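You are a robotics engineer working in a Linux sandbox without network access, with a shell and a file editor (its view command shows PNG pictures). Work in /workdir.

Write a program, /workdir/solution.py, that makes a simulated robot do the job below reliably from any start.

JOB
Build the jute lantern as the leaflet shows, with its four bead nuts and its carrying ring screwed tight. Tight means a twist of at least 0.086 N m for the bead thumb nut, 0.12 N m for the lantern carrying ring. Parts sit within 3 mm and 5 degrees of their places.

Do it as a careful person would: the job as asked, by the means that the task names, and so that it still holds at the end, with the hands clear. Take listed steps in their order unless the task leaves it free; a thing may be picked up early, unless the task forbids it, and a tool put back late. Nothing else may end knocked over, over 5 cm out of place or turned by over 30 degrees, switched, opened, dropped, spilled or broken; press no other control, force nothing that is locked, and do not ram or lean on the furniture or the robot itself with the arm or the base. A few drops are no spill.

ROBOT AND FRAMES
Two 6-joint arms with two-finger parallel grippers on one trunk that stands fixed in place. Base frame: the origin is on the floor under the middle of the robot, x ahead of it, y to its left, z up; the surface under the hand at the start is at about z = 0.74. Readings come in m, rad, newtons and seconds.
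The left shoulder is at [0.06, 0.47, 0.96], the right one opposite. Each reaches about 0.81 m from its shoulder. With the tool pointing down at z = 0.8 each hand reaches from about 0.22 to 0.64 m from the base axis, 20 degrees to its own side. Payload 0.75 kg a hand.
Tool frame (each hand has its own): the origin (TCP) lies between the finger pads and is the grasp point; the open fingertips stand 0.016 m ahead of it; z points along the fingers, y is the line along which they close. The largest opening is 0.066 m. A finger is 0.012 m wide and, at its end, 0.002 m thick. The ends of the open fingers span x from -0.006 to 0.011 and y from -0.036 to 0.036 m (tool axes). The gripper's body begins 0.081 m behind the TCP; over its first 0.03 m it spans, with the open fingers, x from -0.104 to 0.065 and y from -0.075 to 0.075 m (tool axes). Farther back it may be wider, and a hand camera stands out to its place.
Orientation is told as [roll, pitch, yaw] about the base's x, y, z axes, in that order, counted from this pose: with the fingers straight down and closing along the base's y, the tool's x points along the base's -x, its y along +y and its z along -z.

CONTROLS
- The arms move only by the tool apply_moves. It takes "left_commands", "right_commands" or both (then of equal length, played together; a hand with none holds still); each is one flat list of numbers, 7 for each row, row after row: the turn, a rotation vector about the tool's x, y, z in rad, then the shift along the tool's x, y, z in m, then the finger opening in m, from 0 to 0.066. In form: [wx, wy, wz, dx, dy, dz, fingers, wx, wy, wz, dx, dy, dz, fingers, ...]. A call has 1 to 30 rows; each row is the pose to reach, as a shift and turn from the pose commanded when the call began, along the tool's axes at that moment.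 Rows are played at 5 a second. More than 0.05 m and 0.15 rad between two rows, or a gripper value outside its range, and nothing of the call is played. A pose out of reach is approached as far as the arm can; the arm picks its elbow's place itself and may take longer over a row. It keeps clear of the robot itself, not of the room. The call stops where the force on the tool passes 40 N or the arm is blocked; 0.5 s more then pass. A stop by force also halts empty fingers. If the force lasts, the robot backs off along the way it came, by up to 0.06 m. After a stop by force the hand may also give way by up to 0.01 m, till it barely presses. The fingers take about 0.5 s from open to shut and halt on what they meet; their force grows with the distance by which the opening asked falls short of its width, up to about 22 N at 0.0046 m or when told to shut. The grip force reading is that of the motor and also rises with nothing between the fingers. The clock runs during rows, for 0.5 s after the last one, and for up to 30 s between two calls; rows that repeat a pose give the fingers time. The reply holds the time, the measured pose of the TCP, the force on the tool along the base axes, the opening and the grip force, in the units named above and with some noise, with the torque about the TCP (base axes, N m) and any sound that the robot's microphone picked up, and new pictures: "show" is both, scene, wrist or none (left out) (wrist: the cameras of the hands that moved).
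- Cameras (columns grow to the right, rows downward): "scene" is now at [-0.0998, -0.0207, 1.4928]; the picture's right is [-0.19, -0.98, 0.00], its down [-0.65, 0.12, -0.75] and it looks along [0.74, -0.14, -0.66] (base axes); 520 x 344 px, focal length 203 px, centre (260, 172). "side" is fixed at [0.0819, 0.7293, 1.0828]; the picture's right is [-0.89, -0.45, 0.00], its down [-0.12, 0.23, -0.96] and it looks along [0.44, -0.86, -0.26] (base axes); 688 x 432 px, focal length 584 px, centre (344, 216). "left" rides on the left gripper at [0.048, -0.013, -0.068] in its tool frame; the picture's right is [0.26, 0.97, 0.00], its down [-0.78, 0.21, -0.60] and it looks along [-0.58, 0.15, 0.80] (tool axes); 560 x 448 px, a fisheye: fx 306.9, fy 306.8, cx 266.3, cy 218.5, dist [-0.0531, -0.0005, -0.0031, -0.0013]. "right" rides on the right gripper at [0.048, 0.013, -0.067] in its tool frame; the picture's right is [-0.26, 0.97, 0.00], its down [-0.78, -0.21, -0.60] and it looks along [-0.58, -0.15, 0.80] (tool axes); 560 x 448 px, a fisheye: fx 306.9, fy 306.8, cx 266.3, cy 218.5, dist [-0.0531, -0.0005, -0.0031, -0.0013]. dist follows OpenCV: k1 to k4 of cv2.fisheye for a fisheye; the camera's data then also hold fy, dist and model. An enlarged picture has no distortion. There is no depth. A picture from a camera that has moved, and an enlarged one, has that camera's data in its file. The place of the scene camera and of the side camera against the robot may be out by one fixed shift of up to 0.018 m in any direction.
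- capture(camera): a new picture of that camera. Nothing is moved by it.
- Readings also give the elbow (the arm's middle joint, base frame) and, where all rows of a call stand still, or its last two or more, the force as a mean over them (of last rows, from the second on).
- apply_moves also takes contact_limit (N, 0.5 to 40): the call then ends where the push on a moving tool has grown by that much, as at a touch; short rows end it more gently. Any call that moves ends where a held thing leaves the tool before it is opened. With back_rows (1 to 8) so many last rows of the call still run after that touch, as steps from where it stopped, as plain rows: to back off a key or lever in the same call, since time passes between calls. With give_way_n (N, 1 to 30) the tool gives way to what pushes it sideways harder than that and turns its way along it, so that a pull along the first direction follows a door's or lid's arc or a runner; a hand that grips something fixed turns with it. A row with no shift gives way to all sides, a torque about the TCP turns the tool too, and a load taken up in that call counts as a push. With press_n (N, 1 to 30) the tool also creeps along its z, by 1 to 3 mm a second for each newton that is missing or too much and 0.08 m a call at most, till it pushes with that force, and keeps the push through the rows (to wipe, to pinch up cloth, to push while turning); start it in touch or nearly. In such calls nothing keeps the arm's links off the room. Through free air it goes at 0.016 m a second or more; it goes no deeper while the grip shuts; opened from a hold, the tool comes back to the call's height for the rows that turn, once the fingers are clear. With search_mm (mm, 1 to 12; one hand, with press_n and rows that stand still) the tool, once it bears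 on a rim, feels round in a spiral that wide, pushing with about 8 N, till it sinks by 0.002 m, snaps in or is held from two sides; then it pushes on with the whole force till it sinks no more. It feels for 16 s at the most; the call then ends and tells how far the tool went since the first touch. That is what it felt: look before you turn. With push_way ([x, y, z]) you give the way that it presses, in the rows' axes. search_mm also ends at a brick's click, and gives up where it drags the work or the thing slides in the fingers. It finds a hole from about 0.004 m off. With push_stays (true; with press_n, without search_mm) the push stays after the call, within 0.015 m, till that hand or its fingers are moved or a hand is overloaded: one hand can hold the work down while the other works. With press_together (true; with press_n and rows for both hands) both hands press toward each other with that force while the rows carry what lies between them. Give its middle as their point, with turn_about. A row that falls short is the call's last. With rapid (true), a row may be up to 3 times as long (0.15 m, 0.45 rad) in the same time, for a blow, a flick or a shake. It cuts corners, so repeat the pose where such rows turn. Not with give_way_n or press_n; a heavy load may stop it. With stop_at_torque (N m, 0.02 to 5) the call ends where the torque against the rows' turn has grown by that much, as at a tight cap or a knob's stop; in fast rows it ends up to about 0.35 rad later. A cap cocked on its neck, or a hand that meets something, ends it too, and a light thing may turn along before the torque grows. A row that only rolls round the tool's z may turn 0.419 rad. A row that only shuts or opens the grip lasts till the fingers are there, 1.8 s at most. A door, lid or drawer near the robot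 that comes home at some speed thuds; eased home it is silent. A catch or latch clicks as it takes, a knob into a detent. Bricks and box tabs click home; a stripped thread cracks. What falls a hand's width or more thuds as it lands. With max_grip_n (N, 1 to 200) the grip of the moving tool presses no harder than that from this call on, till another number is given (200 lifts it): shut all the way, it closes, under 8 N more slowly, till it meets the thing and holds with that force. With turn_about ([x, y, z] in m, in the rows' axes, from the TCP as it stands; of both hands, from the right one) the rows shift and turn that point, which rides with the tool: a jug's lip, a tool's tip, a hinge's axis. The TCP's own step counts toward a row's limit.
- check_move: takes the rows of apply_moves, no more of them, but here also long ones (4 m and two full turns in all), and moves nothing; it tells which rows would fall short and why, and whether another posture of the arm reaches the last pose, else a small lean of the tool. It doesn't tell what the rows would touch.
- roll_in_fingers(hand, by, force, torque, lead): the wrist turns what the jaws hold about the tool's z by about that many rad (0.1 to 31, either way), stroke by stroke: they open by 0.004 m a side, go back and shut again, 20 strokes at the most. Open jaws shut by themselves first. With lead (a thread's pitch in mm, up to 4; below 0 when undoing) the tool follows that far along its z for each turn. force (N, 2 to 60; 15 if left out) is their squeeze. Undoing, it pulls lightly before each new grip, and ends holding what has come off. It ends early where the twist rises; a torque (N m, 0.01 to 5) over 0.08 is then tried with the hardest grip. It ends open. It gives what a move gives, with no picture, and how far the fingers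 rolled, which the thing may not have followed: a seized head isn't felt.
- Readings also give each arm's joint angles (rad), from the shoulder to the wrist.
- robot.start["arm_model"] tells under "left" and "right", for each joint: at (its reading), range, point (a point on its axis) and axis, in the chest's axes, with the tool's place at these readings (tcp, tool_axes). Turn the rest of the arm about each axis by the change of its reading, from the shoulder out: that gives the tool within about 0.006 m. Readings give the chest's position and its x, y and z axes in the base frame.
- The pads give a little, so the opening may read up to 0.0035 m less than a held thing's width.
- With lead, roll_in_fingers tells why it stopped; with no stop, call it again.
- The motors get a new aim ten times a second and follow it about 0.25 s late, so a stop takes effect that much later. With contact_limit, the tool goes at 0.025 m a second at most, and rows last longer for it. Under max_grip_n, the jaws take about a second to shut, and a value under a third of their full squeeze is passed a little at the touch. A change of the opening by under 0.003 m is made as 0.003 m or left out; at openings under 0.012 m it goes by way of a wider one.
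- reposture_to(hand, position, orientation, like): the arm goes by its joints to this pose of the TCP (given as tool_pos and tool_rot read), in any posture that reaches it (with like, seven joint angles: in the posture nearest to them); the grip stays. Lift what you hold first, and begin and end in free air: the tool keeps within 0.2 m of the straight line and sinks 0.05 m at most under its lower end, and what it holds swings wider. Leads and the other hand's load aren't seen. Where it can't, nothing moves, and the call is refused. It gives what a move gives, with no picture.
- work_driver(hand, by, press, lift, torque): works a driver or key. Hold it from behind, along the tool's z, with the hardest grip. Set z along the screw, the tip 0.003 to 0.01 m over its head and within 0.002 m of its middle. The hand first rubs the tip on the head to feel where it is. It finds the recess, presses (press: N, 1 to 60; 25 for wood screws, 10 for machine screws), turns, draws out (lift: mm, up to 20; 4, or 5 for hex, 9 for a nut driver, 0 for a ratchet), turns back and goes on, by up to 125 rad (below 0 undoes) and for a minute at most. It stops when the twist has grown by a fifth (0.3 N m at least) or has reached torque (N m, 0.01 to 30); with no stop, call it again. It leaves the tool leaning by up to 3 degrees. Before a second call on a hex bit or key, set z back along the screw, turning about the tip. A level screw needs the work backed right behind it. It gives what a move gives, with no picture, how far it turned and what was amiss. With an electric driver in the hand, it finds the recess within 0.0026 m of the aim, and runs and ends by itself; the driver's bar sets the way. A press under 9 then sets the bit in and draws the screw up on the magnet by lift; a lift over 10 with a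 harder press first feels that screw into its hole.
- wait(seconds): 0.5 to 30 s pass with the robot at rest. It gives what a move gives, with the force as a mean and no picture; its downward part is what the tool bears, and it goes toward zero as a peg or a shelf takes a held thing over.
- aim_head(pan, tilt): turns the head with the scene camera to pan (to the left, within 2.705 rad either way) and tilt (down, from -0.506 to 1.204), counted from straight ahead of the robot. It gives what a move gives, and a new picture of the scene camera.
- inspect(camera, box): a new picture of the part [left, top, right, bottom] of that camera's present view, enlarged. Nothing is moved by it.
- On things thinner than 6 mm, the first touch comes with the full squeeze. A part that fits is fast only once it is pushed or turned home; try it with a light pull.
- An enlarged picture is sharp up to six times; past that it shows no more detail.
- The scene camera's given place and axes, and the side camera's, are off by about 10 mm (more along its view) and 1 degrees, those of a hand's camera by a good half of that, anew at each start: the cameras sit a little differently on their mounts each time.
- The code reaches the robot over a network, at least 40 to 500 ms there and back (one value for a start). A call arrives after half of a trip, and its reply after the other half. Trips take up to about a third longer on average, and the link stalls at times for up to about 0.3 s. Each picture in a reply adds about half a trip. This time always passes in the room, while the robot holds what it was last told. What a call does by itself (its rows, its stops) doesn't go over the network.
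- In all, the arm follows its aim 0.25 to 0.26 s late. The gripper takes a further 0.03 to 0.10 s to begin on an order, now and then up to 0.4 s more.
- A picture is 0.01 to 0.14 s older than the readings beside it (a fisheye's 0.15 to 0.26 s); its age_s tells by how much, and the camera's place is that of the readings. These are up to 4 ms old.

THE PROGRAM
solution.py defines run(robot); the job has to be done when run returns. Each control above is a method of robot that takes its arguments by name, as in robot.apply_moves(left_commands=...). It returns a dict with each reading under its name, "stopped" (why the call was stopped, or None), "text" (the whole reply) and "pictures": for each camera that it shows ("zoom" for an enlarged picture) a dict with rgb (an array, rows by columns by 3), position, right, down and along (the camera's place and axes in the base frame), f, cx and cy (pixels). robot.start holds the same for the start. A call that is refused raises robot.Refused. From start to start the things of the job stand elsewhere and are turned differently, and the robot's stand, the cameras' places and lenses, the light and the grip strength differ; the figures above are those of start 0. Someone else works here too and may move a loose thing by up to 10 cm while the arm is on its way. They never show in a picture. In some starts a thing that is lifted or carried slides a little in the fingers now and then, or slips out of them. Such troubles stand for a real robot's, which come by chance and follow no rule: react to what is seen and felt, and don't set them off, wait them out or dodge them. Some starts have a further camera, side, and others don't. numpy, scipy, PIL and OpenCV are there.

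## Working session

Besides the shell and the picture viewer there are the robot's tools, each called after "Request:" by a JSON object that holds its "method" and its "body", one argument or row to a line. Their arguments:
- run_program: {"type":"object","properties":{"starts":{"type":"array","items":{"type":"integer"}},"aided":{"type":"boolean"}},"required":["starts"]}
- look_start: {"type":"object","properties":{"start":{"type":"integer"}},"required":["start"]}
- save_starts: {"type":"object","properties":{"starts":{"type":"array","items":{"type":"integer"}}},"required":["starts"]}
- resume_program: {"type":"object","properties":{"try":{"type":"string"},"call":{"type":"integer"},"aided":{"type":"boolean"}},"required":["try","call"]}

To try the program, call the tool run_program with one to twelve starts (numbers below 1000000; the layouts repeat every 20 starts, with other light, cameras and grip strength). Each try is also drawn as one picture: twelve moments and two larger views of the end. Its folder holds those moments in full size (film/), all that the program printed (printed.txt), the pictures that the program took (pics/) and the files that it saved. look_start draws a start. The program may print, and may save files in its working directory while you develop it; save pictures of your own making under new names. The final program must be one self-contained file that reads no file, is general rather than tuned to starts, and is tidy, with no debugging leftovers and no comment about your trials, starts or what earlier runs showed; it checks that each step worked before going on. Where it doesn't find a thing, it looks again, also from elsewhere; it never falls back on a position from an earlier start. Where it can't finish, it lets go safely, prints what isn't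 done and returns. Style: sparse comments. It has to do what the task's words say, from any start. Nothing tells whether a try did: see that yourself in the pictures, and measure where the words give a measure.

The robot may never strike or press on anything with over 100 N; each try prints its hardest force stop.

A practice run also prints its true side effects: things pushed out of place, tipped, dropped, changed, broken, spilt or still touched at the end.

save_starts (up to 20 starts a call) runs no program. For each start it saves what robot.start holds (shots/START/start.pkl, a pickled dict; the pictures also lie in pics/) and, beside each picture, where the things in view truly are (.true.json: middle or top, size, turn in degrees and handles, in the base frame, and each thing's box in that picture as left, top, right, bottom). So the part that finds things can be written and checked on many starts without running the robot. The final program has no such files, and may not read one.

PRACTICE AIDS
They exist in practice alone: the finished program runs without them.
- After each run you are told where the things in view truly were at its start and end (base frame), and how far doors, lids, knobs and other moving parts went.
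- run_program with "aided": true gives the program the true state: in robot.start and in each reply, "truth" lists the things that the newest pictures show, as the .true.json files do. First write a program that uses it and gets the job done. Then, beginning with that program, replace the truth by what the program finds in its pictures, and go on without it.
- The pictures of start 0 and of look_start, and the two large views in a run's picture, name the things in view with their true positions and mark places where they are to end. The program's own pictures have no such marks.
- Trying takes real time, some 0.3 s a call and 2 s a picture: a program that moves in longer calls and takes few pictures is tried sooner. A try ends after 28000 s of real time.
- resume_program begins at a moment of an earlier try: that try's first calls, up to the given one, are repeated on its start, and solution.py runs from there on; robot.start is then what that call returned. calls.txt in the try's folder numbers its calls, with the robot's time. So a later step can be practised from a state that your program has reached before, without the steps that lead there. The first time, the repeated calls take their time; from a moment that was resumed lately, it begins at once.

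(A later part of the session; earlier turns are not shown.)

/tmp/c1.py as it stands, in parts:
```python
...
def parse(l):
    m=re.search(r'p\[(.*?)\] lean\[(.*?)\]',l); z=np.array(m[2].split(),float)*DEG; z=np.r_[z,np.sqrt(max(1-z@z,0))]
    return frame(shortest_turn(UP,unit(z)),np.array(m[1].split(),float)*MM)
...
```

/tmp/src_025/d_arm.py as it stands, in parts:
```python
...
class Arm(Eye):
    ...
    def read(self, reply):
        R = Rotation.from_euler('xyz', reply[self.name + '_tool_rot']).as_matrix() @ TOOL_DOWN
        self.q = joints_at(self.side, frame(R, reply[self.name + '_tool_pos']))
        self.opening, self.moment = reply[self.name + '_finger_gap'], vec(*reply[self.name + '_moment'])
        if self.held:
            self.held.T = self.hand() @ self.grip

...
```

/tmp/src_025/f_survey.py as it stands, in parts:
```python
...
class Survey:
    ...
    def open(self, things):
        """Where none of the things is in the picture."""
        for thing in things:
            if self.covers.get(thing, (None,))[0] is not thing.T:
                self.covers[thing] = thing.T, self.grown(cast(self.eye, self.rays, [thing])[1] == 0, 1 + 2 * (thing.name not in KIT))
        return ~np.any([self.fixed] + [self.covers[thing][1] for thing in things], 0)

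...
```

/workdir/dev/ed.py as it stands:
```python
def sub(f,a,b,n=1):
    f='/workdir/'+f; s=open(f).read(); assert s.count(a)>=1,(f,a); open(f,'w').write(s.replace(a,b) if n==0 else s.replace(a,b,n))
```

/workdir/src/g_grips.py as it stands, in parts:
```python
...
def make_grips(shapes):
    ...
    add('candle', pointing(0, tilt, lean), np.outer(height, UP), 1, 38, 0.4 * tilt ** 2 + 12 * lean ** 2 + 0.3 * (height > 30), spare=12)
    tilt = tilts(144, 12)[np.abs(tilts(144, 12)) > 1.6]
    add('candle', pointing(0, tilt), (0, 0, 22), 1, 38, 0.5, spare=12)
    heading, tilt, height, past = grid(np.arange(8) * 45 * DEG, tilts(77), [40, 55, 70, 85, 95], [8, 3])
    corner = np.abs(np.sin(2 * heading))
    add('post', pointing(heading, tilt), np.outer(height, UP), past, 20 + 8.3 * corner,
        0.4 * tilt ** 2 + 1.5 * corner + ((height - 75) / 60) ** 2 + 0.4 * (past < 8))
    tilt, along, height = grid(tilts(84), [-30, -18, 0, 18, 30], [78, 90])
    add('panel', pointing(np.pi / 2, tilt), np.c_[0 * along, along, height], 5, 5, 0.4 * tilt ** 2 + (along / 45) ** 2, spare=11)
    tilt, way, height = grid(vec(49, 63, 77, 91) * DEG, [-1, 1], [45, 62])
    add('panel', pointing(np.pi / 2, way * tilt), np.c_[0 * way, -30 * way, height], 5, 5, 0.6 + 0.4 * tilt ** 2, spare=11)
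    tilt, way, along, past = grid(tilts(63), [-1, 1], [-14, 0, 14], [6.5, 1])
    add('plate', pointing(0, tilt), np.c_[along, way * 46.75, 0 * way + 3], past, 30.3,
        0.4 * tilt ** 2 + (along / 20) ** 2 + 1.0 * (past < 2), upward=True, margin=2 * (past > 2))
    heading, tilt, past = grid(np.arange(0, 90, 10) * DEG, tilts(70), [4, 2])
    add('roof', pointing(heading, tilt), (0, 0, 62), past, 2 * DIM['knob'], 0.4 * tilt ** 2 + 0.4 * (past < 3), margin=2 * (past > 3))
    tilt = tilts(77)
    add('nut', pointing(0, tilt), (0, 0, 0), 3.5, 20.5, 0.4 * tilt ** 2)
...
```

```bash
cd /workdir; export OPENBLAS_NUM_THREADS=1; (python3 dev/mock.py --panel 0 1 3 4 5 6 8 10 16 17 18 > /tmp/p_old.txt 2>&1 &); sleep 2; python3 - <<'E'
exec(open('dev/ed.py').read())
sub('src/g_grips.py',"""np.c_[0 * along, along, height], 5, 5, 0.4 * tilt ** 2 + (along / 45) ** 2, spare=11)""","""np.c_[0 * along, along, height], 5, 5,
        0.4 * tilt ** 2 + (along / 45) ** 2 + 0.4 * (height > 80), spare=11)""")
E
python3 dev/mock.py --panel 0 1 3 4 5 6 8 10 16 17 18 > /tmp/p_new.txt 2>&1; sleep 5; cat /tmp/p_old.txt; echo; cat /tmp/p_new.txt
```

```text
0 328s cpu3 | pan: picR0.7 tip86w5@42 insR0.7 | pan: picL0.5 tip86w5@35 insL0.5 | pan: picL0.6 tip86w5@35 insL0.5 | pan: picR0.1 tip73w5@14 insR0.1
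1 382s cpu6 | pan: picR3.6 tip87w5@56 insR3.2 | pan: picL1.6 tip87w5@49 insL1.5 low-1.0 | pan: picR1.8 tip87w5@49 insR1.7 low-1.0 | pan: picL2.2 tip74w5@42 hanL2.1 tip86w5@28 insR0.3
3 405s cpu8 | pan: picR0.1 tip85w5@14 insR0.1 | pan: picL2.1 tip75w5@56 hanL2.0 tip85w5@21 insR0.1 | pan: picR0.0 tip73w5@7 insR0.0 | pan: picL2.1 tip75w5@56 hanL2.0 tip85w5@21 insR0.1
4 363s cpu5 | pan: picR0.1 tip73w5@14 insR0.1 | pan: picL0.5 tip86w5@35 insL0.5 | pan: picR0.1 tip73w5@14 insR0.1 | pan: picL2.1 tip75w5@56 hanL2.0 tip85w5@21 insR0.1
5 406s cpu8 | pan: picR0.2 tip85w5@21 insR0.2 | pan: picL2.0 tip75w5@56 hanL2.0 tip85w5@21 insR0.1 | pan: picR0.1 tip73w5@14 insR0.1 | pan: picL2.1 tip75w5@56 hanL2.0 tip85w5@21 insR0.1
6 363s cpu7 | pan: picR0.5 tip86w5@35 insR0.4 | pan: picL1.5 tip87w5@49 insL1.5 low-1.0 | pan: picR0.3 tip86w5@28 insR0.3 | pan: picL2.1 tip75w5@56 hanL2.0 tip85w5@21 insR0.1
8 412s cpu7 | pan: picR2.8 tip87w5@49 insR2.5 | pan: picL2.0 tip75w5@56 hanL2.0 tip85w5@21 insR0.1 | pan: picR0.5 tip86w5@35 insR0.4 | pan: picL2.2 tip75w5@56 hanL2.0 tip85w5@21 insR0.1
10 379s cpu7 | pan: picR0.0 tip85w5@0 insR0.0 | pan: picR1.7 tip87w5@49 insR1.4 low-1.0 | pan: picR0.0 tip85w5@0 insR0.0 | pan: picL2.1 tip75w5@56 hanL2.0 tip85w5@21 insR0.1
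16 413s cpu7 | pan: picR1.1 tip86w5@42 insR0.7 | pan: picL2.1 tip75w5@56 hanL2.0 tip85w5@21 insR0.1 | pan: picR0.3 tip86w5@28 insR0.3 | pan: picL2.3 tip87w5@49 hanL2.1 tip73w5@21 insR0.3
17 325s cpu3 | pan: picL0.5 tip86w5@35 insL0.5 | pan: picR0.1 tip73w5@14 insR0.1 | pan: picL0.1 tip73w5@14 insL0.1 | pan: picR0.1 tip73w5@14 insR0.1
18 368s cpu9 | pan: picR0.0 tip73w5@7 insR0.0 | pan: picL1.6 tip87w5@49 insL1.6 low-1.0 | pan: picR0.0 tip73w5@7 insR0.0 | pan: picL2.1 tip75w5@56 hanL2.0 tip85w5@21 insR0.1

0 328s cpu3 | pan: picR1.1 tip86w5@42 insR1.1 | pan: picL0.9 tip86w5@35 insL0.9 | pan: picL1.0 tip86w5@35 insL0.9 | pan: picR0.1 tip73w5@14 insR0.1
1 383s cpu7 | pan: picR3.9 tip75w5@56 insR3.5 | pan: picL2.0 tip87w5@49 insL1.9 low-1.0 | pan: picR2.2 tip87w5@49 insR2.1 low-1.0 | pan: picL2.5 tip75w5@49 hanL2.3 tip74w5@28 insR0.3
3 419s cpu7 | pan: picR0.1 tip73w5@14 insR0.1 | pan: picL2.3 tip75w5@56 hanL2.2 tip73w5@21 insR0.2 | pan: picR0.0 tip73w5@7 insR0.0 | pan: picL2.3 tip75w5@49 hanL2.2 tip73w5@21 insR0.3
4 367s cpu5 | pan: picR0.1 tip73w5@14 insR0.1 | pan: picL0.9 tip86w5@35 insL0.9 | pan: picR0.1 tip73w5@14 insR0.1 | pan: picL2.3 tip76w5@63 hanL2.3 tip73w5@14 insR0.0
5 420s cpu7 | pan: picR0.2 tip73w5@21 insR0.2 | pan: picL2.3 tip75w5@56 hanL2.2 tip73w5@21 insR0.2 | pan: picR0.1 tip73w5@14 insR0.1 | pan: picL2.3 tip75w5@49 hanL2.2 tip73w5@21 insR0.3
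6 380s cpu7 | pan: picR0.5 tip74w5@28 insR0.5 | pan: picL1.9 tip87w5@49 insL1.9 low-1.0 | pan: picR0.3 tip73w5@21 insR0.3 | pan: picL2.3 tip75w5@49 hanL2.2 tip73w5@21 insR0.3
8 420s cpu7 | pan: picR3.1 tip75w5@49 insR2.7 | pan: picL2.3 tip75w5@56 hanL2.2 tip73w5@21 insR0.2 | pan: picR0.9 tip86w5@35 insR0.8 | pan: picL2.5 tip75w5@49 hanL2.3 tip73w5@21 insR0.3
10 379s cpu8 | pan: picR0.0 tip73w5@0 insR0.0 | pan: picR2.1 tip87w5@49 insR1.8 low-1.0 | pan: picR0.0 tip73w5@0 insR0.0 | pan: picL2.3 tip76w5@63 hanL2.3 tip73w5@14 insR0.0
16 427s cpu6 | pan: picR1.5 tip86w5@42 insR1.1 | pan: picL2.3 tip75w5@56 hanL2.2 tip73w5@21 insR0.2 | pan: picR0.3 tip73w5@21 insR0.3 | pan: picL2.5 tip75w5@49 hanL2.3 tip73w5@21 insR0.3
17 325s cpu3 | pan: picL0.9 tip86w5@35 insL0.9 | pan: picR0.1 tip73w5@14 insR0.1 | pan: picL0.1 tip73w5@14 insL0.1 | pan: picR0.1 tip73w5@14 insR0.1
18 370s cpu9 | pan: picR0.0 tip73w5@7 insR0.0 | pan: picL2.0 tip87w5@49 insL2.0 low-1.0 | pan: picR0.0 tip73w5@7 insR0.0 | pan: picL2.3 tip76w5@63 hanL2.3 tip73w5@14 insR0.0
```

```bash
cd /workdir; export OPENBLAS_NUM_THREADS=1; python3 - <<'E'
exec(open('dev/ed.py').read())
sub('src/g_grips.py',"0.4 * (height > 80)","0.12 * (height > 80)")
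E
python3 dev/mock.py --panel 1 3 4 6 8 16 & python3 dev/mock.py 2 8 | fold -w 250; wait; python3 tools/build_log.py solution.py dev/extra_cap.py; python3 -c "import ast;ast.parse(open('solution.py').read())"; tail -20 solution.py; rm -rf /tmp/src_026; cp -r src /tmp/src_026; df -h /workdir | tail -1; du -sh runs
```

```text
1 372s cpu6 | pan: picR3.7 tip87w5@56 insR3.3 | pan: picL1.7 tip87w5@49 insL1.7 low-1.0 | pan: picR1.9 tip87w5@49 insR1.8 low-1.0 | pan: picL2.3 tip74w5@35 hanL2.2 tip86w5@35 insR0.5
3 406s cpu7 | pan: picR0.1 tip73w5@14 insR0.1 | pan: picL2.2 tip75w5@56 hanL2.1 tip85w5@21 insR0.2 | pan: picR0.0 tip73w5@7 insR0.0 | pan: picL2.2 tip75w5@56 hanL2.1 tip85w5@21 insR0.2
4 363s cpu6 | pan: picR0.1 tip73w5@14 insR0.1 | pan: picL0.6 tip86w5@35 insL0.6 | pan: picR0.1 tip73w5@14 insR0.1 | pan: picL2.1 tip75w5@56 hanL2.1 tip85w5@21 insR0.2
6 368s cpu7 | pan: picR0.5 tip74w5@28 insR0.5 | pan: picL1.7 tip87w5@49 insL1.6 low-1.0 | pan: picR0.3 tip73w5@21 insR0.3 | pan: picL2.2 tip75w5@56 hanL2.1 tip85w5@21 insR0.2
8 412s cpu7 | pan: picR2.9 tip87w5@49 insR2.6 | pan: picL2.2 tip75w5@56 hanL2.1 tip85w5@21 insR0.3 | pan: picR0.6 tip86w5@35 insR0.6 | pan: picL2.3 tip75w5@56 hanL2.1 tip85w5@21 insR0.2
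16 427s cpu7 | pan: picR1.2 tip86w5@42 insR0.9 | pan: picL2.2 tip75w5@56 hanL2.1 tip85w5@21 insR0.3 | pan: picR0.3 tip73w5@21 insR0.3 | pan: picL2.4 tip87w5@49 hanL2.2 tip73w5@21 insR0.3
2 3228s cpu53 | soc: picL4.5 tip10w50@15 setL4.5 picR2.7 tip10w6@15 insR2.7 | can: picR3.6 tip32w38@21 insR3.5 | pos: picL2.7 tip93w28@49 insL2.7 | pos: picR1.3 tip91w20@56 insR1.0 | pos: picR0.4 tip64w20@42 insR0.4 | pos: picL1.5 tip62w20@7 setL1.4 
picR0.2 tip63w20@21 insR0.1 | pan: picR3.7 tip87w5@56 insR3.3 | pan: picL1.7 tip87w5@49 insL1.7 low-1.0 | pan: picR1.9 tip87w5@49 insR1.8 low-1.0 | pan: picL2.3 tip74w5@35 hanL2.2 tip86w5@35 insR0.5 | pla: picL1.2 tip-2w30@42 insL0.4 | nut: picR2.0 i
nsR1.3 arcL40@40 542s | nut: picR1.6 insR0.2 arcR100@40 353s | nut: picR1.4 insR0.3 arcL112@40 350s | nut: picR1.1 insR0.1 arcR160@20 321s | roo: picR0.2 tip59w30@35 insR0.2 | rin: picR0.8 insR0.8 arcR92@40 536s
8 3045s cpu61 | soc: picL4.2 tip10w50@20 setL4.2 picR2.4 tip10w6@15 insR2.3 | can: picR2.7 tip32w38@12 setR2.4 picR0.9 tip21w38@8 insR0.9 | pos: picR2.0 tip89w28@42 insR2.0 | pos: picR0.6 tip88w20@28 insR0.6 | pos: picR0.7 tip88w20@28 insR0.6 | pos: 
picR0.4 tip78w20@35 insR0.3 | pan: picR2.9 tip87w5@49 insR2.6 | pan: picL2.2 tip75w5@56 hanL2.1 tip85w5@21 insR0.3 | pan: picR0.6 tip86w5@35 insR0.6 | pan: picL2.3 tip75w5@56 hanL2.1 tip85w5@21 insR0.2 | pla: picL2.3 tip2w30@56 insL1.7 low-0.2 | nut:
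 picR1.0 insR0.3 arcR80@40 420s | nut: picR1.3 insR0.1 arcR116@30 327s | nut: picR1.1 insR0.2 arcR136@30 326s | nut: picR0.9 insR0.1 arcR216@0 239s | roo: picR0.1 tip58w30@21 insR0.1 | rin: picR0.8 insR0.7 arcR116@40 536s
2601 lines
    for o in objs: o.robot=r
    log('CHECKPOINT',name)

_fit_in,_prepare=Builder.fit_in,Builder.prepare
def fit_in(self,place):
    n=len(self.done); log('STEP',n,place.kind); _fit_in(self,place); checkpoint(self,str(n+1))
def prepare(self):
    _prepare(self); checkpoint(self,'0')
Builder.fit_in,Builder.prepare=fit_in,prepare
_play=Arm.play
STEP0=[0]
def play(self,*a,**k):
    if STATE['t']>5000 or STATE['t']-STEP0[0]>1100: raise RuntimeError('time')
    return _play(self,*a,**k)
Arm.play=play
_fit2=Builder.fit_in
def fit2(self,place):
    STEP0[0]=STATE['t']; _fit2(self,place)
Builder.fit_in=fit2
run=guarded(run)
/dev/vda        252G   13G   69G  16% /
12G	runs
```

Request:
{"method": "run_program", "body": {
  "starts": [201,202,215,217,208,216,207,200,203,210,211,219]
}}

```text
start 201: the program ran to its end; ended at 2142 s after 1558 calls; force stops 0; side effects: none; picture: runs/026_start201/film.png
truly, at the start (base frame, m): brass candle socket middle [0.478, 0.235, 0.758], turned -5.0 degrees; battery candle middle [0.479, -0.422, 0.777], turned 36.0 degrees; grooved lantern post middle [0.425, 0.155, 0.802], turned 90.0 degrees; grooved lantern post middle [0.425, 0.09, 0.802], turned -180.0 degrees; grooved lantern post middle [0.425, -0.18, 0.802], turned 90.0 degrees; grooved lantern post middle [0.425, -0.245, 0.802], turned -180.0 degrees; rosette panel middle [0.535, 0.29, 0.8], turned -90.0 degrees; rosette panel middle [0.635, -0.38, 0.8], turned -90.0 degrees; lattice panel middle [0.535, -0.38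, 0.8], turned -90.0 degrees; lattice panel middle [0.635, 0.29, 0.8], turned -90.0 degrees; lantern top plate middle [0.59, 0.145, 0.761], turned -90.0 degrees; lantern roof middle [0.579, -0.22, 0.787], turned -72.0 degrees; bead thumb nut middle [0.356, 0.261, 0.752], turned 158.0 degrees; bead thumb nut middle [0.368, -0.042, 0.756], turned -43.0 degrees; bead thumb nut middle [0.38, 0.18, 0.756], turned 96.0 degrees; bead thumb nut middle [0.347, -0.162, 0.75], turned -97.0 degrees
truly, at the end (base frame, m): brass candle socket middle [0.557, -0.046, 0.77], turned -95.0 degrees; battery candle middle [0.557, -0.045, 0.793], turned 22.0 degrees; grooved lantern post middle [0.602, 0.001, 0.814], turned -180.0 degrees; grooved lantern post middle [0.51, 0.0, 0.814], turned -89.0 degrees; grooved lantern post middle [0.51, -0.091, 0.814], turned 0.0 degrees; grooved lantern post middle [0.602, -0.091, 0.814], turned 90.0 degrees; rosette panel middle [0.602, -0.046, 0.816], turned -90.0 degrees; rosette panel middle [0.51, -0.046, 0.816], turned -89.0 degrees; lattice panel middle [0.555, 0.0, 0.816], turned -179.0 degrees; lattice panel middle [0.557, -0.092, 0.816], turned -180.0 degrees; lantern top plate middle [0.556, -0.045, 0.871], turned -89.0 degrees; lantern roof middle [0.58, -0.22, 0.787], turned -72.0 degrees; bead thumb nut middle [0.356, 0.261, 0.752], turned 159.0 degrees; bead thumb nut middle [0.369, -0.042, 0.756], turned -43.0 degrees; bead thumb nut middle [0.602, 0.001, 0.882], turned 123.0 degrees; bead thumb nut middle [0.568, -0.088, 0.882], turned -130.0 degrees
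Not done: the nut is not where it was. Still to fit: 1 x roof, 3 x nut, 1 x ring
calls 1558 robot s 2141.7 cpu 131 MB 295

start 202: the program ran to its end; ended at 4229 s after 2139 calls; force stops 0; side effects: none; picture: runs/026_start202/film.png
truly, at the start (base frame, m): brass candle socket middle [0.398, 0.289, 0.758], turned 88.0 degrees; battery candle middle [0.505, -0.459, 0.768], turned 65.0 degrees; grooved lantern post middle [0.425, 0.155, 0.802], turned 90.0 degrees; grooved lantern post middle [0.425, 0.09, 0.802], turned -180.0 degrees; grooved lantern post middle [0.425, -0.18, 0.802], turned 90.0 degrees; grooved lantern post middle [0.425, -0.245, 0.802], turned -180.0 degrees; rosette panel middle [0.535, 0.29, 0.8], turned -90.0 degrees; rosette panel middle [0.635, -0.38, 0.8], turned -90.0 degrees; lattice panel middle [0.535, -0.38, 0.8], turned -90.0 degrees; lattice panel middle [0.635, 0.29, 0.8], turned -90.0 degrees; lantern top plate middle [0.59, 0.145, 0.761], turned -90.0 degrees; lantern roof middle [0.536, -0.204, 0.787], turned -3.0 degrees; bead thumb nut middle [0.388, -0.141, 0.756], turned 80.0 degrees; bead thumb nut middle [0.4, -0.068, 0.756], turned 150.0 degrees; bead thumb nut middle [0.388, 0.05, 0.756], turned 169.0 degrees; bead thumb nut middle [0.421, -0.295, 0.756], turned 177.0 degrees
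truly, at the end (base frame, m): brass candle socket middle [0.555, -0.045, 0.77], turned 168.0 degrees; battery candle middle [0.554, -0.045, 0.793], turned 30.0 degrees; grooved lantern post middle [0.602, 0.001, 0.814], turned 179.0 degrees; grooved lantern post middle [0.509, 0.002, 0.814], turned -90.0 degrees; grooved lantern post middle [0.508, -0.09, 0.814], turned -1.0 degrees; grooved lantern post middle [0.601, -0.091, 0.814], turned 89.0 degrees; rosette panel middle [0.51, -0.043, 0.816], turned -91.0 degrees; rosette panel middle [0.601, -0.045, 0.816], turned -91.0 degrees; lattice panel middle [0.555, 0.001, 0.816], turned 179.0 degrees; lattice panel middle [0.554, -0.089, 0.816], turned 179.0 degrees; lantern top plate middle [0.555, -0.044, 0.871], turned -90.0 degrees; lantern roof middle [0.555, -0.044, 0.906], turned -91.0 degrees; bead thumb nut middle [0.602, 0.001, 0.882], turned -3.0 degrees; bead thumb nut middle [0.6, -0.091, 0.882], turned 76.0 degrees; bead thumb nut middle [0.508, -0.09, 0.882], turned 78.0 degrees; bead thumb nut middle [0.51, 0.002, 0.882], turned 55.0 degrees
The lantern is built.
calls 2139 robot s 4226.6 cpu 170 MB 285

start 215: the program ran to its end; ended at 3856 s after 2059 calls; force stops 0; side effects: none; picture: runs/026_start215/film.png
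truly, at the start (base frame, m): brass candle socket middle [0.426, 0.233, 0.758], turned 71.0 degrees; battery candle middle [0.688, -0.343, 0.759], turned 85.0 degrees; grooved lantern post middle [0.375, 0.155, 0.802], turned 90.0 degrees; grooved lantern post middle [0.375, 0.09, 0.802], turned 180.0 degrees; grooved lantern post middle [0.375, -0.18, 0.802], turned 90.0 degrees; grooved lantern post middle [0.375, -0.245, 0.802], turned 180.0 degrees; rosette panel middle [0.485, 0.29, 0.8], turned -90.0 degrees; rosette panel middle [0.585, -0.38, 0.8], turned -90.0 degrees; lattice panel middle [0.485, -0.38, 0.8], turned -90.0 degrees; lattice panel middle [0.585, 0.29, 0.8], turned -90.0 degrees; lantern top plate middle [0.54, 0.145, 0.761], turned -90.0 degrees; lantern roof middle [0.528, -0.211, 0.787], turned -15.0 degrees; bead thumb nut middle [0.319, -0.101, 0.756], turned -73.0 degrees; bead thumb nut middle [0.334, 0.138, 0.756], turned -166.0 degrees; bead thumb nut middle [0.306, -0.172, 0.752], turned -63.0 degrees; bead thumb nut middle [0.33, 0.021, 0.756], turned 29.0 degrees
truly, at the end (base frame, m): brass candle socket middle [0.505, -0.045, 0.77], turned 18.0 degrees; battery candle middle [0.506, -0.045, 0.793], turned 141.0 degrees; grooved lantern post middle [0.46, 0.003, 0.814], turned -91.0 degrees; grooved lantern post middle [0.552, 0.001, 0.814], turned 179.0 degrees; grooved lantern post middle [0.459, -0.089, 0.814], turned -1.0 degrees; grooved lantern post middle [0.551, -0.091, 0.814], turned 89.0 degrees; rosette panel middle [0.46, -0.043, 0.816], turned -90.0 degrees; rosette panel middle [0.551, -0.045, 0.816], turned -90.0 degrees; lattice panel middle [0.506, -0.09, 0.816], turned 179.0 degrees; lattice panel middle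 [0.507, 0.002, 0.816], turned -1.0 degrees; lantern top plate middle [0.505, -0.044, 0.871], turned -90.0 degrees; lantern roof middle [0.505, -0.044, 0.906], turned -2.0 degrees; bead thumb nut middle [0.46, 0.002, 0.882], turned -92.0 degrees; bead thumb nut middle [0.551, -0.091, 0.882], turned 145.0 degrees; bead thumb nut middle [0.459, -0.09, 0.882], turned 137.0 degrees; bead thumb nut middle [0.552, 0.001, 0.882], turned 75.0 degrees
Not done: the roof has left its place. Still to fit: nothing
calls 2059 robot s 3855.2 cpu 219 MB 308

start 217: the program ran to its end; ended at 3655 s after 1869 calls; force stops 0; side effects: none; picture: runs/026_start217/film.png
truly, at the start (base frame, m): brass candle socket middle [0.312, 0.372, 0.758], turned 97.0 degrees; battery candle middle [0.356, -0.28, 0.777], turned 178.0 degrees; grooved lantern post middle [0.325, 0.205, 0.802], turned 90.0 degrees; grooved lantern post middle [0.325, 0.14, 0.802], turned 180.0 degrees; grooved lantern post middle [0.325, -0.13, 0.802], turned 90.0 degrees; grooved lantern post middle [0.325, -0.195, 0.802], turned 180.0 degrees; rosette panel middle [0.435, 0.34, 0.8], turned -90.0 degrees; rosette panel middle [0.535, -0.33, 0.8], turned -90.0 degrees; lattice panel middle [0.435, -0.33, 0.8], turned -90.0 degrees; lattice panel middle [0.535, 0.34, 0.8], turned -90.0 degrees; lantern top plate middle [0.49, 0.195, 0.761], turned -90.0 degrees; lantern roof middle [0.49, -0.185, 0.787], turned -90.0 degrees; bead thumb nut middle [0.381, 0.198, 0.756], turned 106.0 degrees; bead thumb nut middle [0.274, -0.068, 0.756], turned -133.0 degrees; bead thumb nut middle [0.279, -0.194, 0.756], turned -140.0 degrees; bead thumb nut middle [0.294, -0.235, 0.756], turned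 1.0 degrees
truly, at the end (base frame, m): brass candle socket middle [0.455, 0.006, 0.77], turned -99.0 degrees; battery candle middle [0.455, 0.007, 0.793], turned 111.0 degrees; grooved lantern post middle [0.502, 0.051, 0.814], turned 179.0 degrees; grooved lantern post middle [0.409, 0.052, 0.814], turned -91.0 degrees; grooved lantern post middle [0.408, -0.039, 0.814], turned -1.0 degrees; grooved lantern post middle [0.5, -0.041, 0.814], turned 90.0 degrees; rosette panel middle [0.501, 0.005, 0.816], turned 90.0 degrees; rosette panel middle [0.409, 0.007, 0.816], turned -91.0 degrees; lattice panel middle [0.455, -0.039, 0.816], turned -1.0 degrees; lattice panel middle [0.455, 0.052, 0.816], turned -1.0 degrees; lantern top plate middle [0.455, 0.005, 0.871], turned 180.0 degrees; lantern roof middle [0.456, 0.005, 0.906], turned -92.0 degrees; bead thumb nut middle [0.502, 0.051, 0.882], turned -161.0 degrees; bead thumb nut middle [0.41, 0.052, 0.882], turned -45.0 degrees; bead thumb nut middle [0.408, -0.04, 0.882], turned 24.0 degrees; bead thumb nut middle [0.5, -0.041, 0.882], turned 101.0 degrees
Not done: the roof has left its place. Still to fit: nothing
calls 1869 robot s 3653.2 cpu 129 MB 272

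start 208: the program ran to its end; ended at 4327 s after 2246 calls; force stops 0; side effects: none; picture: runs/026_start208/film.png
truly, at the start (base frame, m): brass candle socket middle [0.43, 0.163, 0.758], turned 139.0 degrees; battery candle middle [0.681, -0.378, 0.777], turned -42.0 degrees; grooved lantern post middle [0.425, 0.105, 0.802], turned 90.0 degrees; grooved lantern post middle [0.425, 0.04, 0.802], turned -180.0 degrees; grooved lantern post middle [0.425, -0.23, 0.802], turned 90.0 degrees; grooved lantern post middle [0.425, -0.295, 0.802], turned -180.0 degrees; rosette panel middle [0.535, 0.24, 0.8], turned -90.0 degrees; rosette panel middle [0.635, -0.43, 0.8], turned -90.0 degrees; lattice panel middle [0.535, -0.43, 0.8], turned -90.0 degrees; lattice panel middle [0.635, 0.24, 0.8], turned -90.0 degrees; lantern top plate middle [0.59, 0.095, 0.761], turned -90.0 degrees; lantern roof middle [0.58, -0.242, 0.787], turned -176.0 degrees; bead thumb nut middle [0.355, -0.161, 0.752], turned -115.0 degrees; bead thumb nut middle [0.376, 0.032, 0.756], turned 67.0 degrees; bead thumb nut middle [0.425, -0.182, 0.756], turned 46.0 degrees; bead thumb nut middle [0.377, -0.444, 0.756], turned -105.0 degrees
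truly, at the end (base frame, m): brass candle socket middle [0.554, -0.094, 0.77], turned -175.0 degrees; battery candle middle [0.554, -0.094, 0.793], turned -56.0 degrees; grooved lantern post middle [0.507, -0.14, 0.814], turned -1.0 degrees; grooved lantern post middle [0.508, -0.048, 0.814], turned -91.0 degrees; grooved lantern post middle [0.6, -0.049, 0.814], turned 179.0 degrees; grooved lantern post middle [0.599, -0.141, 0.814], turned 89.0 degrees; rosette panel middle [0.599, -0.096, 0.816], turned -91.0 degrees; rosette panel middle [0.507, -0.094, 0.816], turned -91.0 degrees; lattice panel middle [0.554, -0.048, 0.816], turned 179.0 degrees; lattice panel middle [0.552, -0.14, 0.816], turned 179.0 degrees; lantern top plate middle [0.553, -0.096, 0.871], turned 179.0 degrees; lantern roof middle [0.553, -0.096, 0.906], turned 178.0 degrees; bead thumb nut middle [0.508, -0.14, 0.882], turned 64.0 degrees; bead thumb nut middle [0.6, -0.141, 0.882], turned -35.0 degrees; bead thumb nut middle [0.601, -0.049, 0.882], turned -49.0 degrees; bead thumb nut middle [0.509, -0.048, 0.882], turned 172.0 degrees
Not done: the roof has left its place. Still to fit: nothing
calls 2246 robot s 4325.0 cpu 163 MB 301

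start 216: the program ran to its end; ended at 3584 s after 2076 calls; force stops 0; side effects: none; picture: runs/026_start216/film.png
truly, at the start (base frame, m): brass candle socket middle [0.441, 0.238, 0.758], turned 126.0 degrees; battery candle middle [0.414, -0.401, 0.777], turned -47.0 degrees; grooved lantern post middle [0.425, 0.055, 0.802], turned 90.0 degrees; grooved lantern post middle [0.425, -0.01, 0.802], turned 180.0 degrees; grooved lantern post middle [0.425, -0.28, 0.802], turned 90.0 degrees; grooved lantern post middle [0.425, -0.345, 0.802], turned 180.0 degrees; rosette panel middle [0.535, 0.19, 0.8], turned -90.0 degrees; rosette panel middle [0.635, -0.48, 0.8], turned -90.0 degrees; lattice panel middle [0.535, -0.48, 0.8], turned -90.0 degrees; lattice panel middle [0.635, 0.19, 0.8], turned -90.0 degrees; lantern top plate middle [0.59, 0.045, 0.761], turned -90.0 degrees; lantern roof middle [0.556, -0.336, 0.787], turned -113.0 degrees; bead thumb nut middle [0.356, -0.033, 0.752], turned 101.0 degrees; bead thumb nut middle [0.47, 0.087, 0.756], turned -6.0 degrees; bead thumb nut middle [0.425, -0.102, 0.756], turned 169.0 degrees; bead thumb nut middle [0.384, 0.076, 0.756], turned -162.0 degrees
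truly, at the end (base frame, m): brass candle socket middle [0.555, -0.145, 0.77], turned 19.0 degrees; battery candle middle [0.555, -0.145, 0.793], turned -54.0 degrees; grooved lantern post middle [0.509, -0.19, 0.814], turned 0.0 degrees; grooved lantern post middle [0.51, -0.098, 0.814], turned -91.0 degrees; grooved lantern post middle [0.602, -0.099, 0.814], turned 179.0 degrees; grooved lantern post middle [0.601, -0.192, 0.814], turned 89.0 degrees; rosette panel middle [0.509, -0.144, 0.816], turned -91.0 degrees; rosette panel middle [0.602, -0.146, 0.816], turned 89.0 degrees; lattice panel middle [0.556, -0.098, 0.816], turned 179.0 degrees; lattice panel middle [0.555, -0.191, 0.816], turned 179.0 degrees; lantern top plate middle [0.556, -0.145, 0.871], turned 179.0 degrees; lantern roof middle [0.556, -0.145, 0.906], turned -92.0 degrees; bead thumb nut middle [0.509, -0.19, 0.882], turned -55.0 degrees; bead thumb nut middle [0.51, -0.098, 0.882], turned -3.0 degrees; bead thumb nut middle [0.602, -0.099, 0.882], turned -178.0 degrees; bead thumb nut middle [0.601, -0.191, 0.882], turned 103.0 degrees
The lantern is built.
calls 2076 robot s 3582.9 cpu 152 MB 278

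start 207: the program ran to its end; ended at 2934 s after 1778 calls; force stops 0; side effects: none; picture: runs/026_start207/film.png
truly, at the start (base frame, m): brass candle socket middle [0.532, 0.187, 0.758], turned 162.0 degrees; battery candle middle [0.654, -0.466, 0.773], turned -81.0 degrees; grooved lantern post middle [0.375, 0.005, 0.802], turned 90.0 degrees; grooved lantern post middle [0.375, -0.06, 0.802], turned 180.0 degrees; grooved lantern post middle [0.375, -0.33, 0.802], turned 90.0 degrees; grooved lantern post middle [0.375, -0.395, 0.802], turned 180.0 degrees; rosette panel middle [0.485, 0.14, 0.8], turned -90.0 degrees; rosette panel middle [0.585, -0.53, 0.8], turned -90.0 degrees; lattice panel middle [0.485, -0.53, 0.8], turned -90.0 degrees; lattice panel middle [0.585, 0.14, 0.8], turned -90.0 degrees; lantern top plate middle [0.54, -0.005, 0.761], turned -90.0 degrees; lantern roof middle [0.54, -0.385, 0.787], turned -90.0 degrees; bead thumb nut middle [0.453, -0.291, 0.756], turned 126.0 degrees; bead thumb nut middle [0.445, -0.336, 0.756], turned -44.0 degrees; bead thumb nut middle [0.317, -0.257, 0.756], turned 58.0 degrees; bead thumb nut middle [0.336, 0.034, 0.756], turned 64.0 degrees
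truly, at the end (base frame, m): brass candle socket middle [0.506, -0.194, 0.77], turned 120.0 degrees; battery candle middle [0.506, -0.194, 0.793], turned 39.0 degrees; grooved lantern post middle [0.459, -0.24, 0.814], turned -1.0 degrees; grooved lantern post middle [0.461, -0.148, 0.814], turned -91.0 degrees; grooved lantern post middle [0.552, -0.149, 0.814], turned 179.0 degrees; grooved lantern post middle [0.551, -0.242, 0.814], turned 89.0 degrees; rosette panel middle [0.46, -0.193, 0.816], turned -90.0 degrees; rosette panel middle [0.551, -0.196, 0.816], turned 89.0 degrees; lattice panel middle [0.507, -0.148, 0.816], turned -1.0 degrees; lattice panel middle [0.505, -0.241, 0.816], turned 178.0 degrees; lantern top plate middle [0.506, -0.194, 0.871], turned 179.0 degrees; lantern roof middle [0.506, -0.194, 0.906], turned -93.0 degrees; bead thumb nut middle [0.46, -0.148, 0.882], turned 55.0 degrees; bead thumb nut middle [0.552, -0.149, 0.882], turned -174.0 degrees; bead thumb nut middle [0.459, -0.24, 0.882], turned 95.0 degrees; bead thumb nut middle [0.551, -0.241, 0.882], turned -118.0 degrees
The lantern is built.
calls 1778 robot s 2932.7 cpu 149 MB 286

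start 200: the program ran to its end; ended at 3843 s after 1959 calls; force stops 0; side effects: none; picture: runs/026_start200/film.png
truly, at the start (base frame, m): brass candle socket middle [0.438, 0.308, 0.758], turned 70.0 degrees; battery candle middle [0.337, -0.33, 0.777], turned -174.0 degrees; grooved lantern post middle [0.375, 0.155, 0.802], turned 90.0 degrees; grooved lantern post middle [0.375, 0.09, 0.802], turned -180.0 degrees; grooved lantern post middle [0.375, -0.18, 0.802], turned 90.0 degrees; grooved lantern post middle [0.375, -0.245, 0.802], turned -180.0 degrees; rosette panel middle [0.485, 0.29, 0.8], turned -90.0 degrees; rosette panel middle [0.585, -0.38, 0.8], turned -90.0 degrees; lattice panel middle [0.485, -0.38, 0.8], turned -90.0 degrees; lattice panel middle [0.585, 0.29, 0.8], turned -90.0 degrees; lantern top plate middle [0.54, 0.145, 0.761], turned -90.0 degrees; lantern roof middle [0.54, -0.235, 0.787], turned -90.0 degrees; bead thumb nut middle [0.337, -0.248, 0.756], turned 143.0 degrees; bead thumb nut middle [0.323, 0.111, 0.756], turned 65.0 degrees; bead thumb nut middle [0.307, -0.171, 0.752], turned 49.0 degrees; bead thumb nut middle [0.339, -0.104, 0.756], turned 103.0 degrees
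truly, at the end (base frame, m): brass candle socket middle [0.505, -0.044, 0.77], turned -14.0 degrees; battery candle middle [0.506, -0.045, 0.793], turned 64.0 degrees; grooved lantern post middle [0.46, 0.003, 0.814], turned -91.0 degrees; grooved lantern post middle [0.552, 0.001, 0.814], turned 179.0 degrees; grooved lantern post middle [0.458, -0.089, 0.814], turned -1.0 degrees; grooved lantern post middle [0.55, -0.09, 0.814], turned 89.0 degrees; rosette panel middle [0.46, -0.042, 0.816], turned 89.0 degrees; rosette panel middle [0.551, -0.044, 0.816], turned -90.0 degrees; lattice panel middle [0.505, -0.09, 0.816], turned 179.0 degrees; lattice panel middle [0.506, 0.002, 0.816], turned -1.0 degrees; lantern top plate middle [0.505, -0.044, 0.871], turned -91.0 degrees; lantern roof middle [0.505, -0.044, 0.906], turned 178.0 degrees; bead thumb nut middle [0.552, 0.001, 0.882], turned -101.0 degrees; bead thumb nut middle [0.46, 0.003, 0.882], turned 30.0 degrees; bead thumb nut middle [0.458, -0.089, 0.882], turned 172.0 degrees; bead thumb nut middle [0.55, -0.091, 0.882], turned 43.0 degrees
The lantern is built.
calls 1959 robot s 3840.3 cpu 159 MB 305

start 203: the program ran to its end; ended at 2550 s after 1703 calls; force stops 0; side effects: none; picture: runs/026_start203/film.png
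truly, at the start (base frame, m): brass candle socket middle [0.36, 0.078, 0.758], turned -38.0 degrees; battery candle middle [0.348, -0.482, 0.777], turned -112.0 degrees; grooved lantern post middle [0.375, 0.005, 0.802], turned 90.0 degrees; grooved lantern post middle [0.375, -0.06, 0.802], turned -180.0 degrees; grooved lantern post middle [0.375, -0.33, 0.802], turned 90.0 degrees; grooved lantern post middle [0.375, -0.395, 0.802], turned -180.0 degrees; rosette panel middle [0.485, 0.14, 0.8], turned -90.0 degrees; rosette panel middle [0.585, -0.53, 0.8], turned -90.0 degrees; lattice panel middle [0.485, -0.53, 0.8], turned -90.0 degrees; lattice panel middle [0.585, 0.14, 0.8], turned -90.0 degrees; lantern top plate middle [0.54, -0.005, 0.761], turned -90.0 degrees; lantern roof middle [0.544, -0.368, 0.787], turned -109.0 degrees; bead thumb nut middle [0.372, -0.277, 0.756], turned -65.0 degrees; bead thumb nut middle [0.34, -0.331, 0.756], turned -97.0 degrees; bead thumb nut middle [0.319, -0.079, 0.756], turned 161.0 degrees; bead thumb nut middle [0.433, -0.415, 0.756], turned -87.0 degrees
truly, at the end (base frame, m): brass candle socket middle [0.505, -0.195, 0.77], turned 24.0 degrees; battery candle middle [0.506, -0.196, 0.793], turned 120.0 degrees; grooved lantern post middle [0.459, -0.24, 0.814], turned -1.0 degrees; grooved lantern post middle [0.46, -0.147, 0.814], turned -91.0 degrees; grooved lantern post middle [0.552, -0.149, 0.814], turned 179.0 degrees; grooved lantern post middle [0.551, -0.241, 0.814], turned 89.0 degrees; rosette panel middle [0.46, -0.194, 0.816], turned -91.0 degrees; rosette panel middle [0.552, -0.196, 0.816], turned 90.0 degrees; lattice panel middle [0.506, -0.149, 0.816], turned -1.0 degrees; lattice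 panel middle [0.506, -0.241, 0.816], turned 179.0 degrees; lantern top plate middle [0.505, -0.194, 0.871], turned 179.0 degrees; lantern roof middle [0.505, -0.194, 0.906], turned -92.0 degrees; bead thumb nut middle [0.552, -0.149, 0.882], turned -160.0 degrees; bead thumb nut middle [0.551, -0.241, 0.882], turned -85.0 degrees; bead thumb nut middle [0.459, -0.24, 0.882], turned -56.0 degrees; bead thumb nut middle [0.46, -0.148, 0.882], turned -3.0 degrees
The lantern is built.
calls 1703 robot s 2549.2 cpu 141 MB 313

start 210: the program ran to its end; ended at 2757 s after 1661 calls; force stops 0; side effects: none; picture: runs/026_start210/film.png
truly, at the start (base frame, m): brass candle socket middle [0.304, 0.162, 0.758], turned 35.0 degrees; battery candle middle [0.495, -0.505, 0.777], turned 107.0 degrees; grooved lantern post middle [0.325, 0.005, 0.802], turned 90.0 degrees; grooved lantern post middle [0.325, -0.06, 0.802], turned 180.0 degrees; grooved lantern post middle [0.325, -0.33, 0.802], turned 90.0 degrees; grooved lantern post middle [0.325, -0.395, 0.802], turned 180.0 degrees; rosette panel middle [0.435, 0.14, 0.8], turned -90.0 degrees; rosette panel middle [0.535, -0.53, 0.8], turned -90.0 degrees; lattice panel middle [0.435, -0.53, 0.8], turned -90.0 degrees; lattice panel middle [0.535, 0.14, 0.8], turned -90.0 degrees; lantern top plate middle [0.49, -0.005, 0.761], turned -90.0 degrees; lantern roof middle [0.49, -0.385, 0.787], turned -90.0 degrees; bead thumb nut middle [0.282, -0.054, 0.756], turned 174.0 degrees; bead thumb nut middle [0.376, -0.35, 0.756], turned 25.0 degrees; bead thumb nut middle [0.383, -0.424, 0.756], turned 162.0 degrees; bead thumb nut middle [0.343, -0.447, 0.756], turned 36.0 degrees
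truly, at the end (base frame, m): brass candle socket middle [0.456, -0.194, 0.77], turned -8.0 degrees; battery candle middle [0.457, -0.194, 0.793], turned 120.0 degrees; grooved lantern post middle [0.41, -0.24, 0.814], turned 0.0 degrees; grooved lantern post middle [0.502, -0.241, 0.814], turned 89.0 degrees; grooved lantern post middle [0.503, -0.149, 0.814], turned 179.0 degrees; grooved lantern post middle [0.411, -0.148, 0.814], turned -91.0 degrees; rosette panel middle [0.41, -0.193, 0.816], turned 89.0 degrees; rosette panel middle [0.502, -0.195, 0.816], turned -91.0 degrees; lattice panel middle [0.458, -0.148, 0.816], turned 179.0 degrees; lattice panel middle [0.456, -0.24, 0.816], turned 179.0 degrees; lantern top plate middle [0.456, -0.194, 0.871], turned 179.0 degrees; lantern roof middle [0.456, -0.194, 0.906], turned -92.0 degrees; bead thumb nut middle [0.411, -0.148, 0.882], turned -146.0 degrees; bead thumb nut middle [0.502, -0.241, 0.882], turned 129.0 degrees; bead thumb nut middle [0.41, -0.24, 0.882], turned -160.0 degrees; bead thumb nut middle [0.503, -0.149, 0.882], turned 155.0 degrees
The lantern is built.
calls 1661 robot s 2755.9 cpu 133 MB 284

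start 211: the program ran to its end; ended at 2467 s after 1633 calls; force stops 0; side effects: none; picture: runs/026_start211/film.png
truly, at the start (base frame, m): brass candle socket middle [0.367, 0.172, 0.758], turned 49.0 degrees; battery candle middle [0.432, -0.607, 0.768], turned 12.0 degrees; grooved lantern post middle [0.325, 0.005, 0.802], turned 90.0 degrees; grooved lantern post middle [0.325, -0.06, 0.802], turned 180.0 degrees; grooved lantern post middle [0.325, -0.33, 0.802], turned 90.0 degrees; grooved lantern post middle [0.325, -0.395, 0.802], turned 180.0 degrees; rosette panel middle [0.435, 0.14, 0.8], turned -90.0 degrees; rosette panel middle [0.535, -0.53, 0.8], turned -90.0 degrees; lattice panel middle [0.435, -0.53, 0.8], turned -90.0 degrees; lattice panel middle [0.535, 0.14, 0.8], turned -90.0 degrees; lantern top plate middle [0.49, -0.005, 0.761], turned -90.0 degrees; lantern roof middle [0.454, -0.382, 0.787], turned 27.0 degrees; bead thumb nut middle [0.275, 0.008, 0.756], turned -115.0 degrees; bead thumb nut middle [0.269, -0.139, 0.756], turned -109.0 degrees; bead thumb nut middle [0.311, -0.284, 0.756], turned -127.0 degrees; bead thumb nut middle [0.301, -0.185, 0.756], turned -100.0 degrees
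truly, at the end (base frame, m): brass candle socket middle [0.456, -0.195, 0.77], turned -159.0 degrees; battery candle middle [0.456, -0.195, 0.793], turned -56.0 degrees; grooved lantern post middle [0.408, -0.24, 0.814], turned -1.0 degrees; grooved lantern post middle [0.501, -0.241, 0.814], turned 89.0 degrees; grooved lantern post middle [0.502, -0.149, 0.814], turned 179.0 degrees; grooved lantern post middle [0.41, -0.148, 0.814], turned -91.0 degrees; rosette panel middle [0.41, -0.194, 0.816], turned -91.0 degrees; rosette panel middle [0.501, -0.196, 0.816], turned 89.0 degrees; lattice panel middle [0.457, -0.148, 0.816], turned -1.0 degrees; lattice panel middle [0.455, -0.24, 0.816], turned 179.0 degrees; lantern top plate middle [0.455, -0.194, 0.871], turned 179.0 degrees; lantern roof middle [0.455, -0.194, 0.906], turned 178.0 degrees; bead thumb nut middle [0.41, -0.148, 0.882], turned -128.0 degrees; bead thumb nut middle [0.409, -0.24, 0.882], turned -14.0 degrees; bead thumb nut middle [0.501, -0.241, 0.882], turned -79.0 degrees; bead thumb nut middle [0.502, -0.149, 0.882], turned 79.0 degrees
The lantern is built.
calls 1633 robot s 2465.9 cpu 126 MB 286

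start 219: the program ran to its end; ended at 2807 s after 1834 calls; force stops 0; side effects: none; picture: runs/026_start219/film.png
truly, at the start (base frame, m): brass candle socket middle [0.39, 0.228, 0.758], turned 98.0 degrees; battery candle middle [0.435, -0.462, 0.777], turned -114.0 degrees; grooved lantern post middle [0.375, 0.055, 0.802], turned 90.0 degrees; grooved lantern post middle [0.375, -0.01, 0.802], turned 180.0 degrees; grooved lantern post middle [0.375, -0.28, 0.802], turned 90.0 degrees; grooved lantern post middle [0.375, -0.345, 0.802], turned 180.0 degrees; rosette panel middle [0.485, 0.19, 0.8], turned -90.0 degrees; rosette panel middle [0.585, -0.48, 0.8], turned -90.0 degrees; lattice panel middle [0.485, -0.48, 0.8], turned -90.0 degrees; lattice panel middle [0.585, 0.19, 0.8], turned -90.0 degrees; lantern top plate middle [0.54, 0.045, 0.761], turned -90.0 degrees; lantern roof middle [0.534, -0.318, 0.787], turned -77.0 degrees; bead thumb nut middle [0.325, -0.171, 0.756], turned -151.0 degrees; bead thumb nut middle [0.332, 0.015, 0.756], turned -4.0 degrees; bead thumb nut middle [0.318, -0.219, 0.756], turned -35.0 degrees; bead thumb nut middle [0.305, -0.037, 0.752], turned -122.0 degrees
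truly, at the end (base frame, m): brass candle socket middle [0.506, -0.144, 0.77], turned -88.0 degrees; battery candle middle [0.507, -0.144, 0.793], turned 155.0 degrees; grooved lantern post middle [0.459, -0.19, 0.814], turned -1.0 degrees; grooved lantern post middle [0.461, -0.097, 0.814], turned -91.0 degrees; grooved lantern post middle [0.553, -0.098, 0.814], turned 180.0 degrees; grooved lantern post middle [0.551, -0.191, 0.814], turned 89.0 degrees; rosette panel middle [0.46, -0.143, 0.816], turned -91.0 degrees; rosette panel middle [0.552, -0.145, 0.816], turned 89.0 degrees; lattice panel middle [0.507, -0.098, 0.816], turned -1.0 degrees; lattice panel middle [0.506, -0.19, 0.816], turned 179.0 degrees; lantern top plate middle [0.506, -0.144, 0.871], turned -1.0 degrees; lantern roof middle [0.506, -0.144, 0.906], turned -92.0 degrees; bead thumb nut middle [0.551, -0.191, 0.882], turned -108.0 degrees; bead thumb nut middle [0.553, -0.099, 0.882], turned -71.0 degrees; bead thumb nut middle [0.459, -0.19, 0.882], turned -23.0 degrees; bead thumb nut middle [0.461, -0.098, 0.882], turned 51.0 degrees
The lantern is built.
calls 1834 robot s 2805.9 cpu 135 MB 281
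```

```bash
cd /workdir; grep -H -E "TROUBLE|FINAL" runs/026_*/log.txt | cut -c10-200
```

```text
start200/log.txt:[106 214s] TROUBLE Trouble('the socket is not where it was')
start200/log.txt:[1958 3840s] FINAL roof 0.78 1.77 0.13 0.05
start200/log.txt:[1959 3840s] FINAL ring 0.81 0.41 -5.89 0.31
start201/log.txt:[107 163s] TROUBLE Trouble('the socket is not where it was')
start201/log.txt:[204 324s] TROUBLE Trouble('the candle has tilted in the hand')
start201/log.txt:[1516 2107s] TROUBLE Stopped('the right arm was stopped in row 1 (right hand): the held thing left the tool; the commanded pose is now the measured one')
start201/log.txt:[1523 2114s] TROUBLE Trouble('the nut is not where it was')
start201/log.txt:[1527 2116s] TROUBLE Trouble('the nut is not where it was')
start201/log.txt:[1531 2118s] TROUBLE Trouble('the nut is not where it was')
start201/log.txt:[1535 2121s] TROUBLE Trouble('the nut is not where it was')
start201/log.txt:[1539 2123s] TROUBLE Trouble('the nut is not where it was')
start201/log.txt:[1543 2126s] TROUBLE Trouble('the nut is not where it was')
start201/log.txt:[1547 2128s] TROUBLE Trouble('the nut is not where it was')
start201/log.txt:[1551 2130s] TROUBLE Trouble('the nut is not where it was')
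start201/log.txt:[1555 2132s] TROUBLE Trouble('the nut is not where it was')
start202/log.txt:[106 202s] TROUBLE Trouble('the socket is not where it was')
start202/log.txt:[2138 4227s] FINAL roof 0.79 0.64 0.16 0.60
start202/log.txt:[2139 4227s] FINAL ring 0.83 0.94 -5.51 0.58
start203/log.txt:[1468 2213s] TROUBLE Stopped('the right arm was stopped in row 6 (right hand): the held thing left the tool; the commanded pose is now the measured one')
start203/log.txt:[1702 2549s] FINAL roof 0.80 0.37 -0.23 0.41
start203/log.txt:[1703 2549s] FINAL ring 0.79 0.57 -6.27 0.39
start207/log.txt:[1534 2558s] TROUBLE Stopped('the right arm was stopped in row 6 (right hand): the held thing left the tool; the commanded pose is now the measured one')
start207/log.txt:[1777 2933s] FINAL roof 0.78 1.31 -1.21 0.35
start207/log.txt:[1778 2933s] FINAL ring 0.80 0.42 -5.44 0.32
start208/log.txt:[81 139s] TROUBLE Trouble('the socket is not where it was')
start208/log.txt:[2246 4325s] FINAL roof 0.81 7.95 -0.32 0.45
start210/log.txt:[1453 2401s] TROUBLE Stopped('the right arm was stopped in row 10 (right hand): the held thing left the tool; the commanded pose is now the measured one')
start210/log.txt:[1660 2756s] FINAL roof 0.79 0.95 -1.02 0.30
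start210/log.txt:[1661 2756s] FINAL ring 0.84 0.58 -5.89 0.18
start211/log.txt:[731 1053s] TROUBLE Stopped('the right arm was stopped in row 6 (right hand): the held thing left the tool; the commanded pose is now the measured one')
start211/log.txt:[1632 2466s] FINAL roof 0.79 0.33 -0.33 0.15
start211/log.txt:[1633 2466s] FINAL ring 0.80 0.32 -5.94 0.34
start215/log.txt:[91 154s] TROUBLE Trouble('the socket is not where it was')
start215/log.txt:[2059 3855s] FINAL roof 0.76 3.95 0.03 0.10
start216/log.txt:[137 233s] TROUBLE Trouble('the socket has tilted in the hand')
start216/log.txt:[2075 3583s] FINAL roof 0.77 1.32 -0.88 0.43
start216/log.txt:[2076 3583s] FINAL ring 0.79 0.41 -5.67 0.26
start217/log.txt:[1494 2873s] TROUBLE Trouble('the ring is not where it was')
start217/log.txt:[1869 3653s] FINAL roof 0.80 8.25 0.02 0.94
start219/log.txt:[1833 2806s] FINAL roof 0.81 0.73 -0.15 0.28
start219/log.txt:[1834 2806s] FINAL ring 0.83 0.62 -6.38 0.23
```

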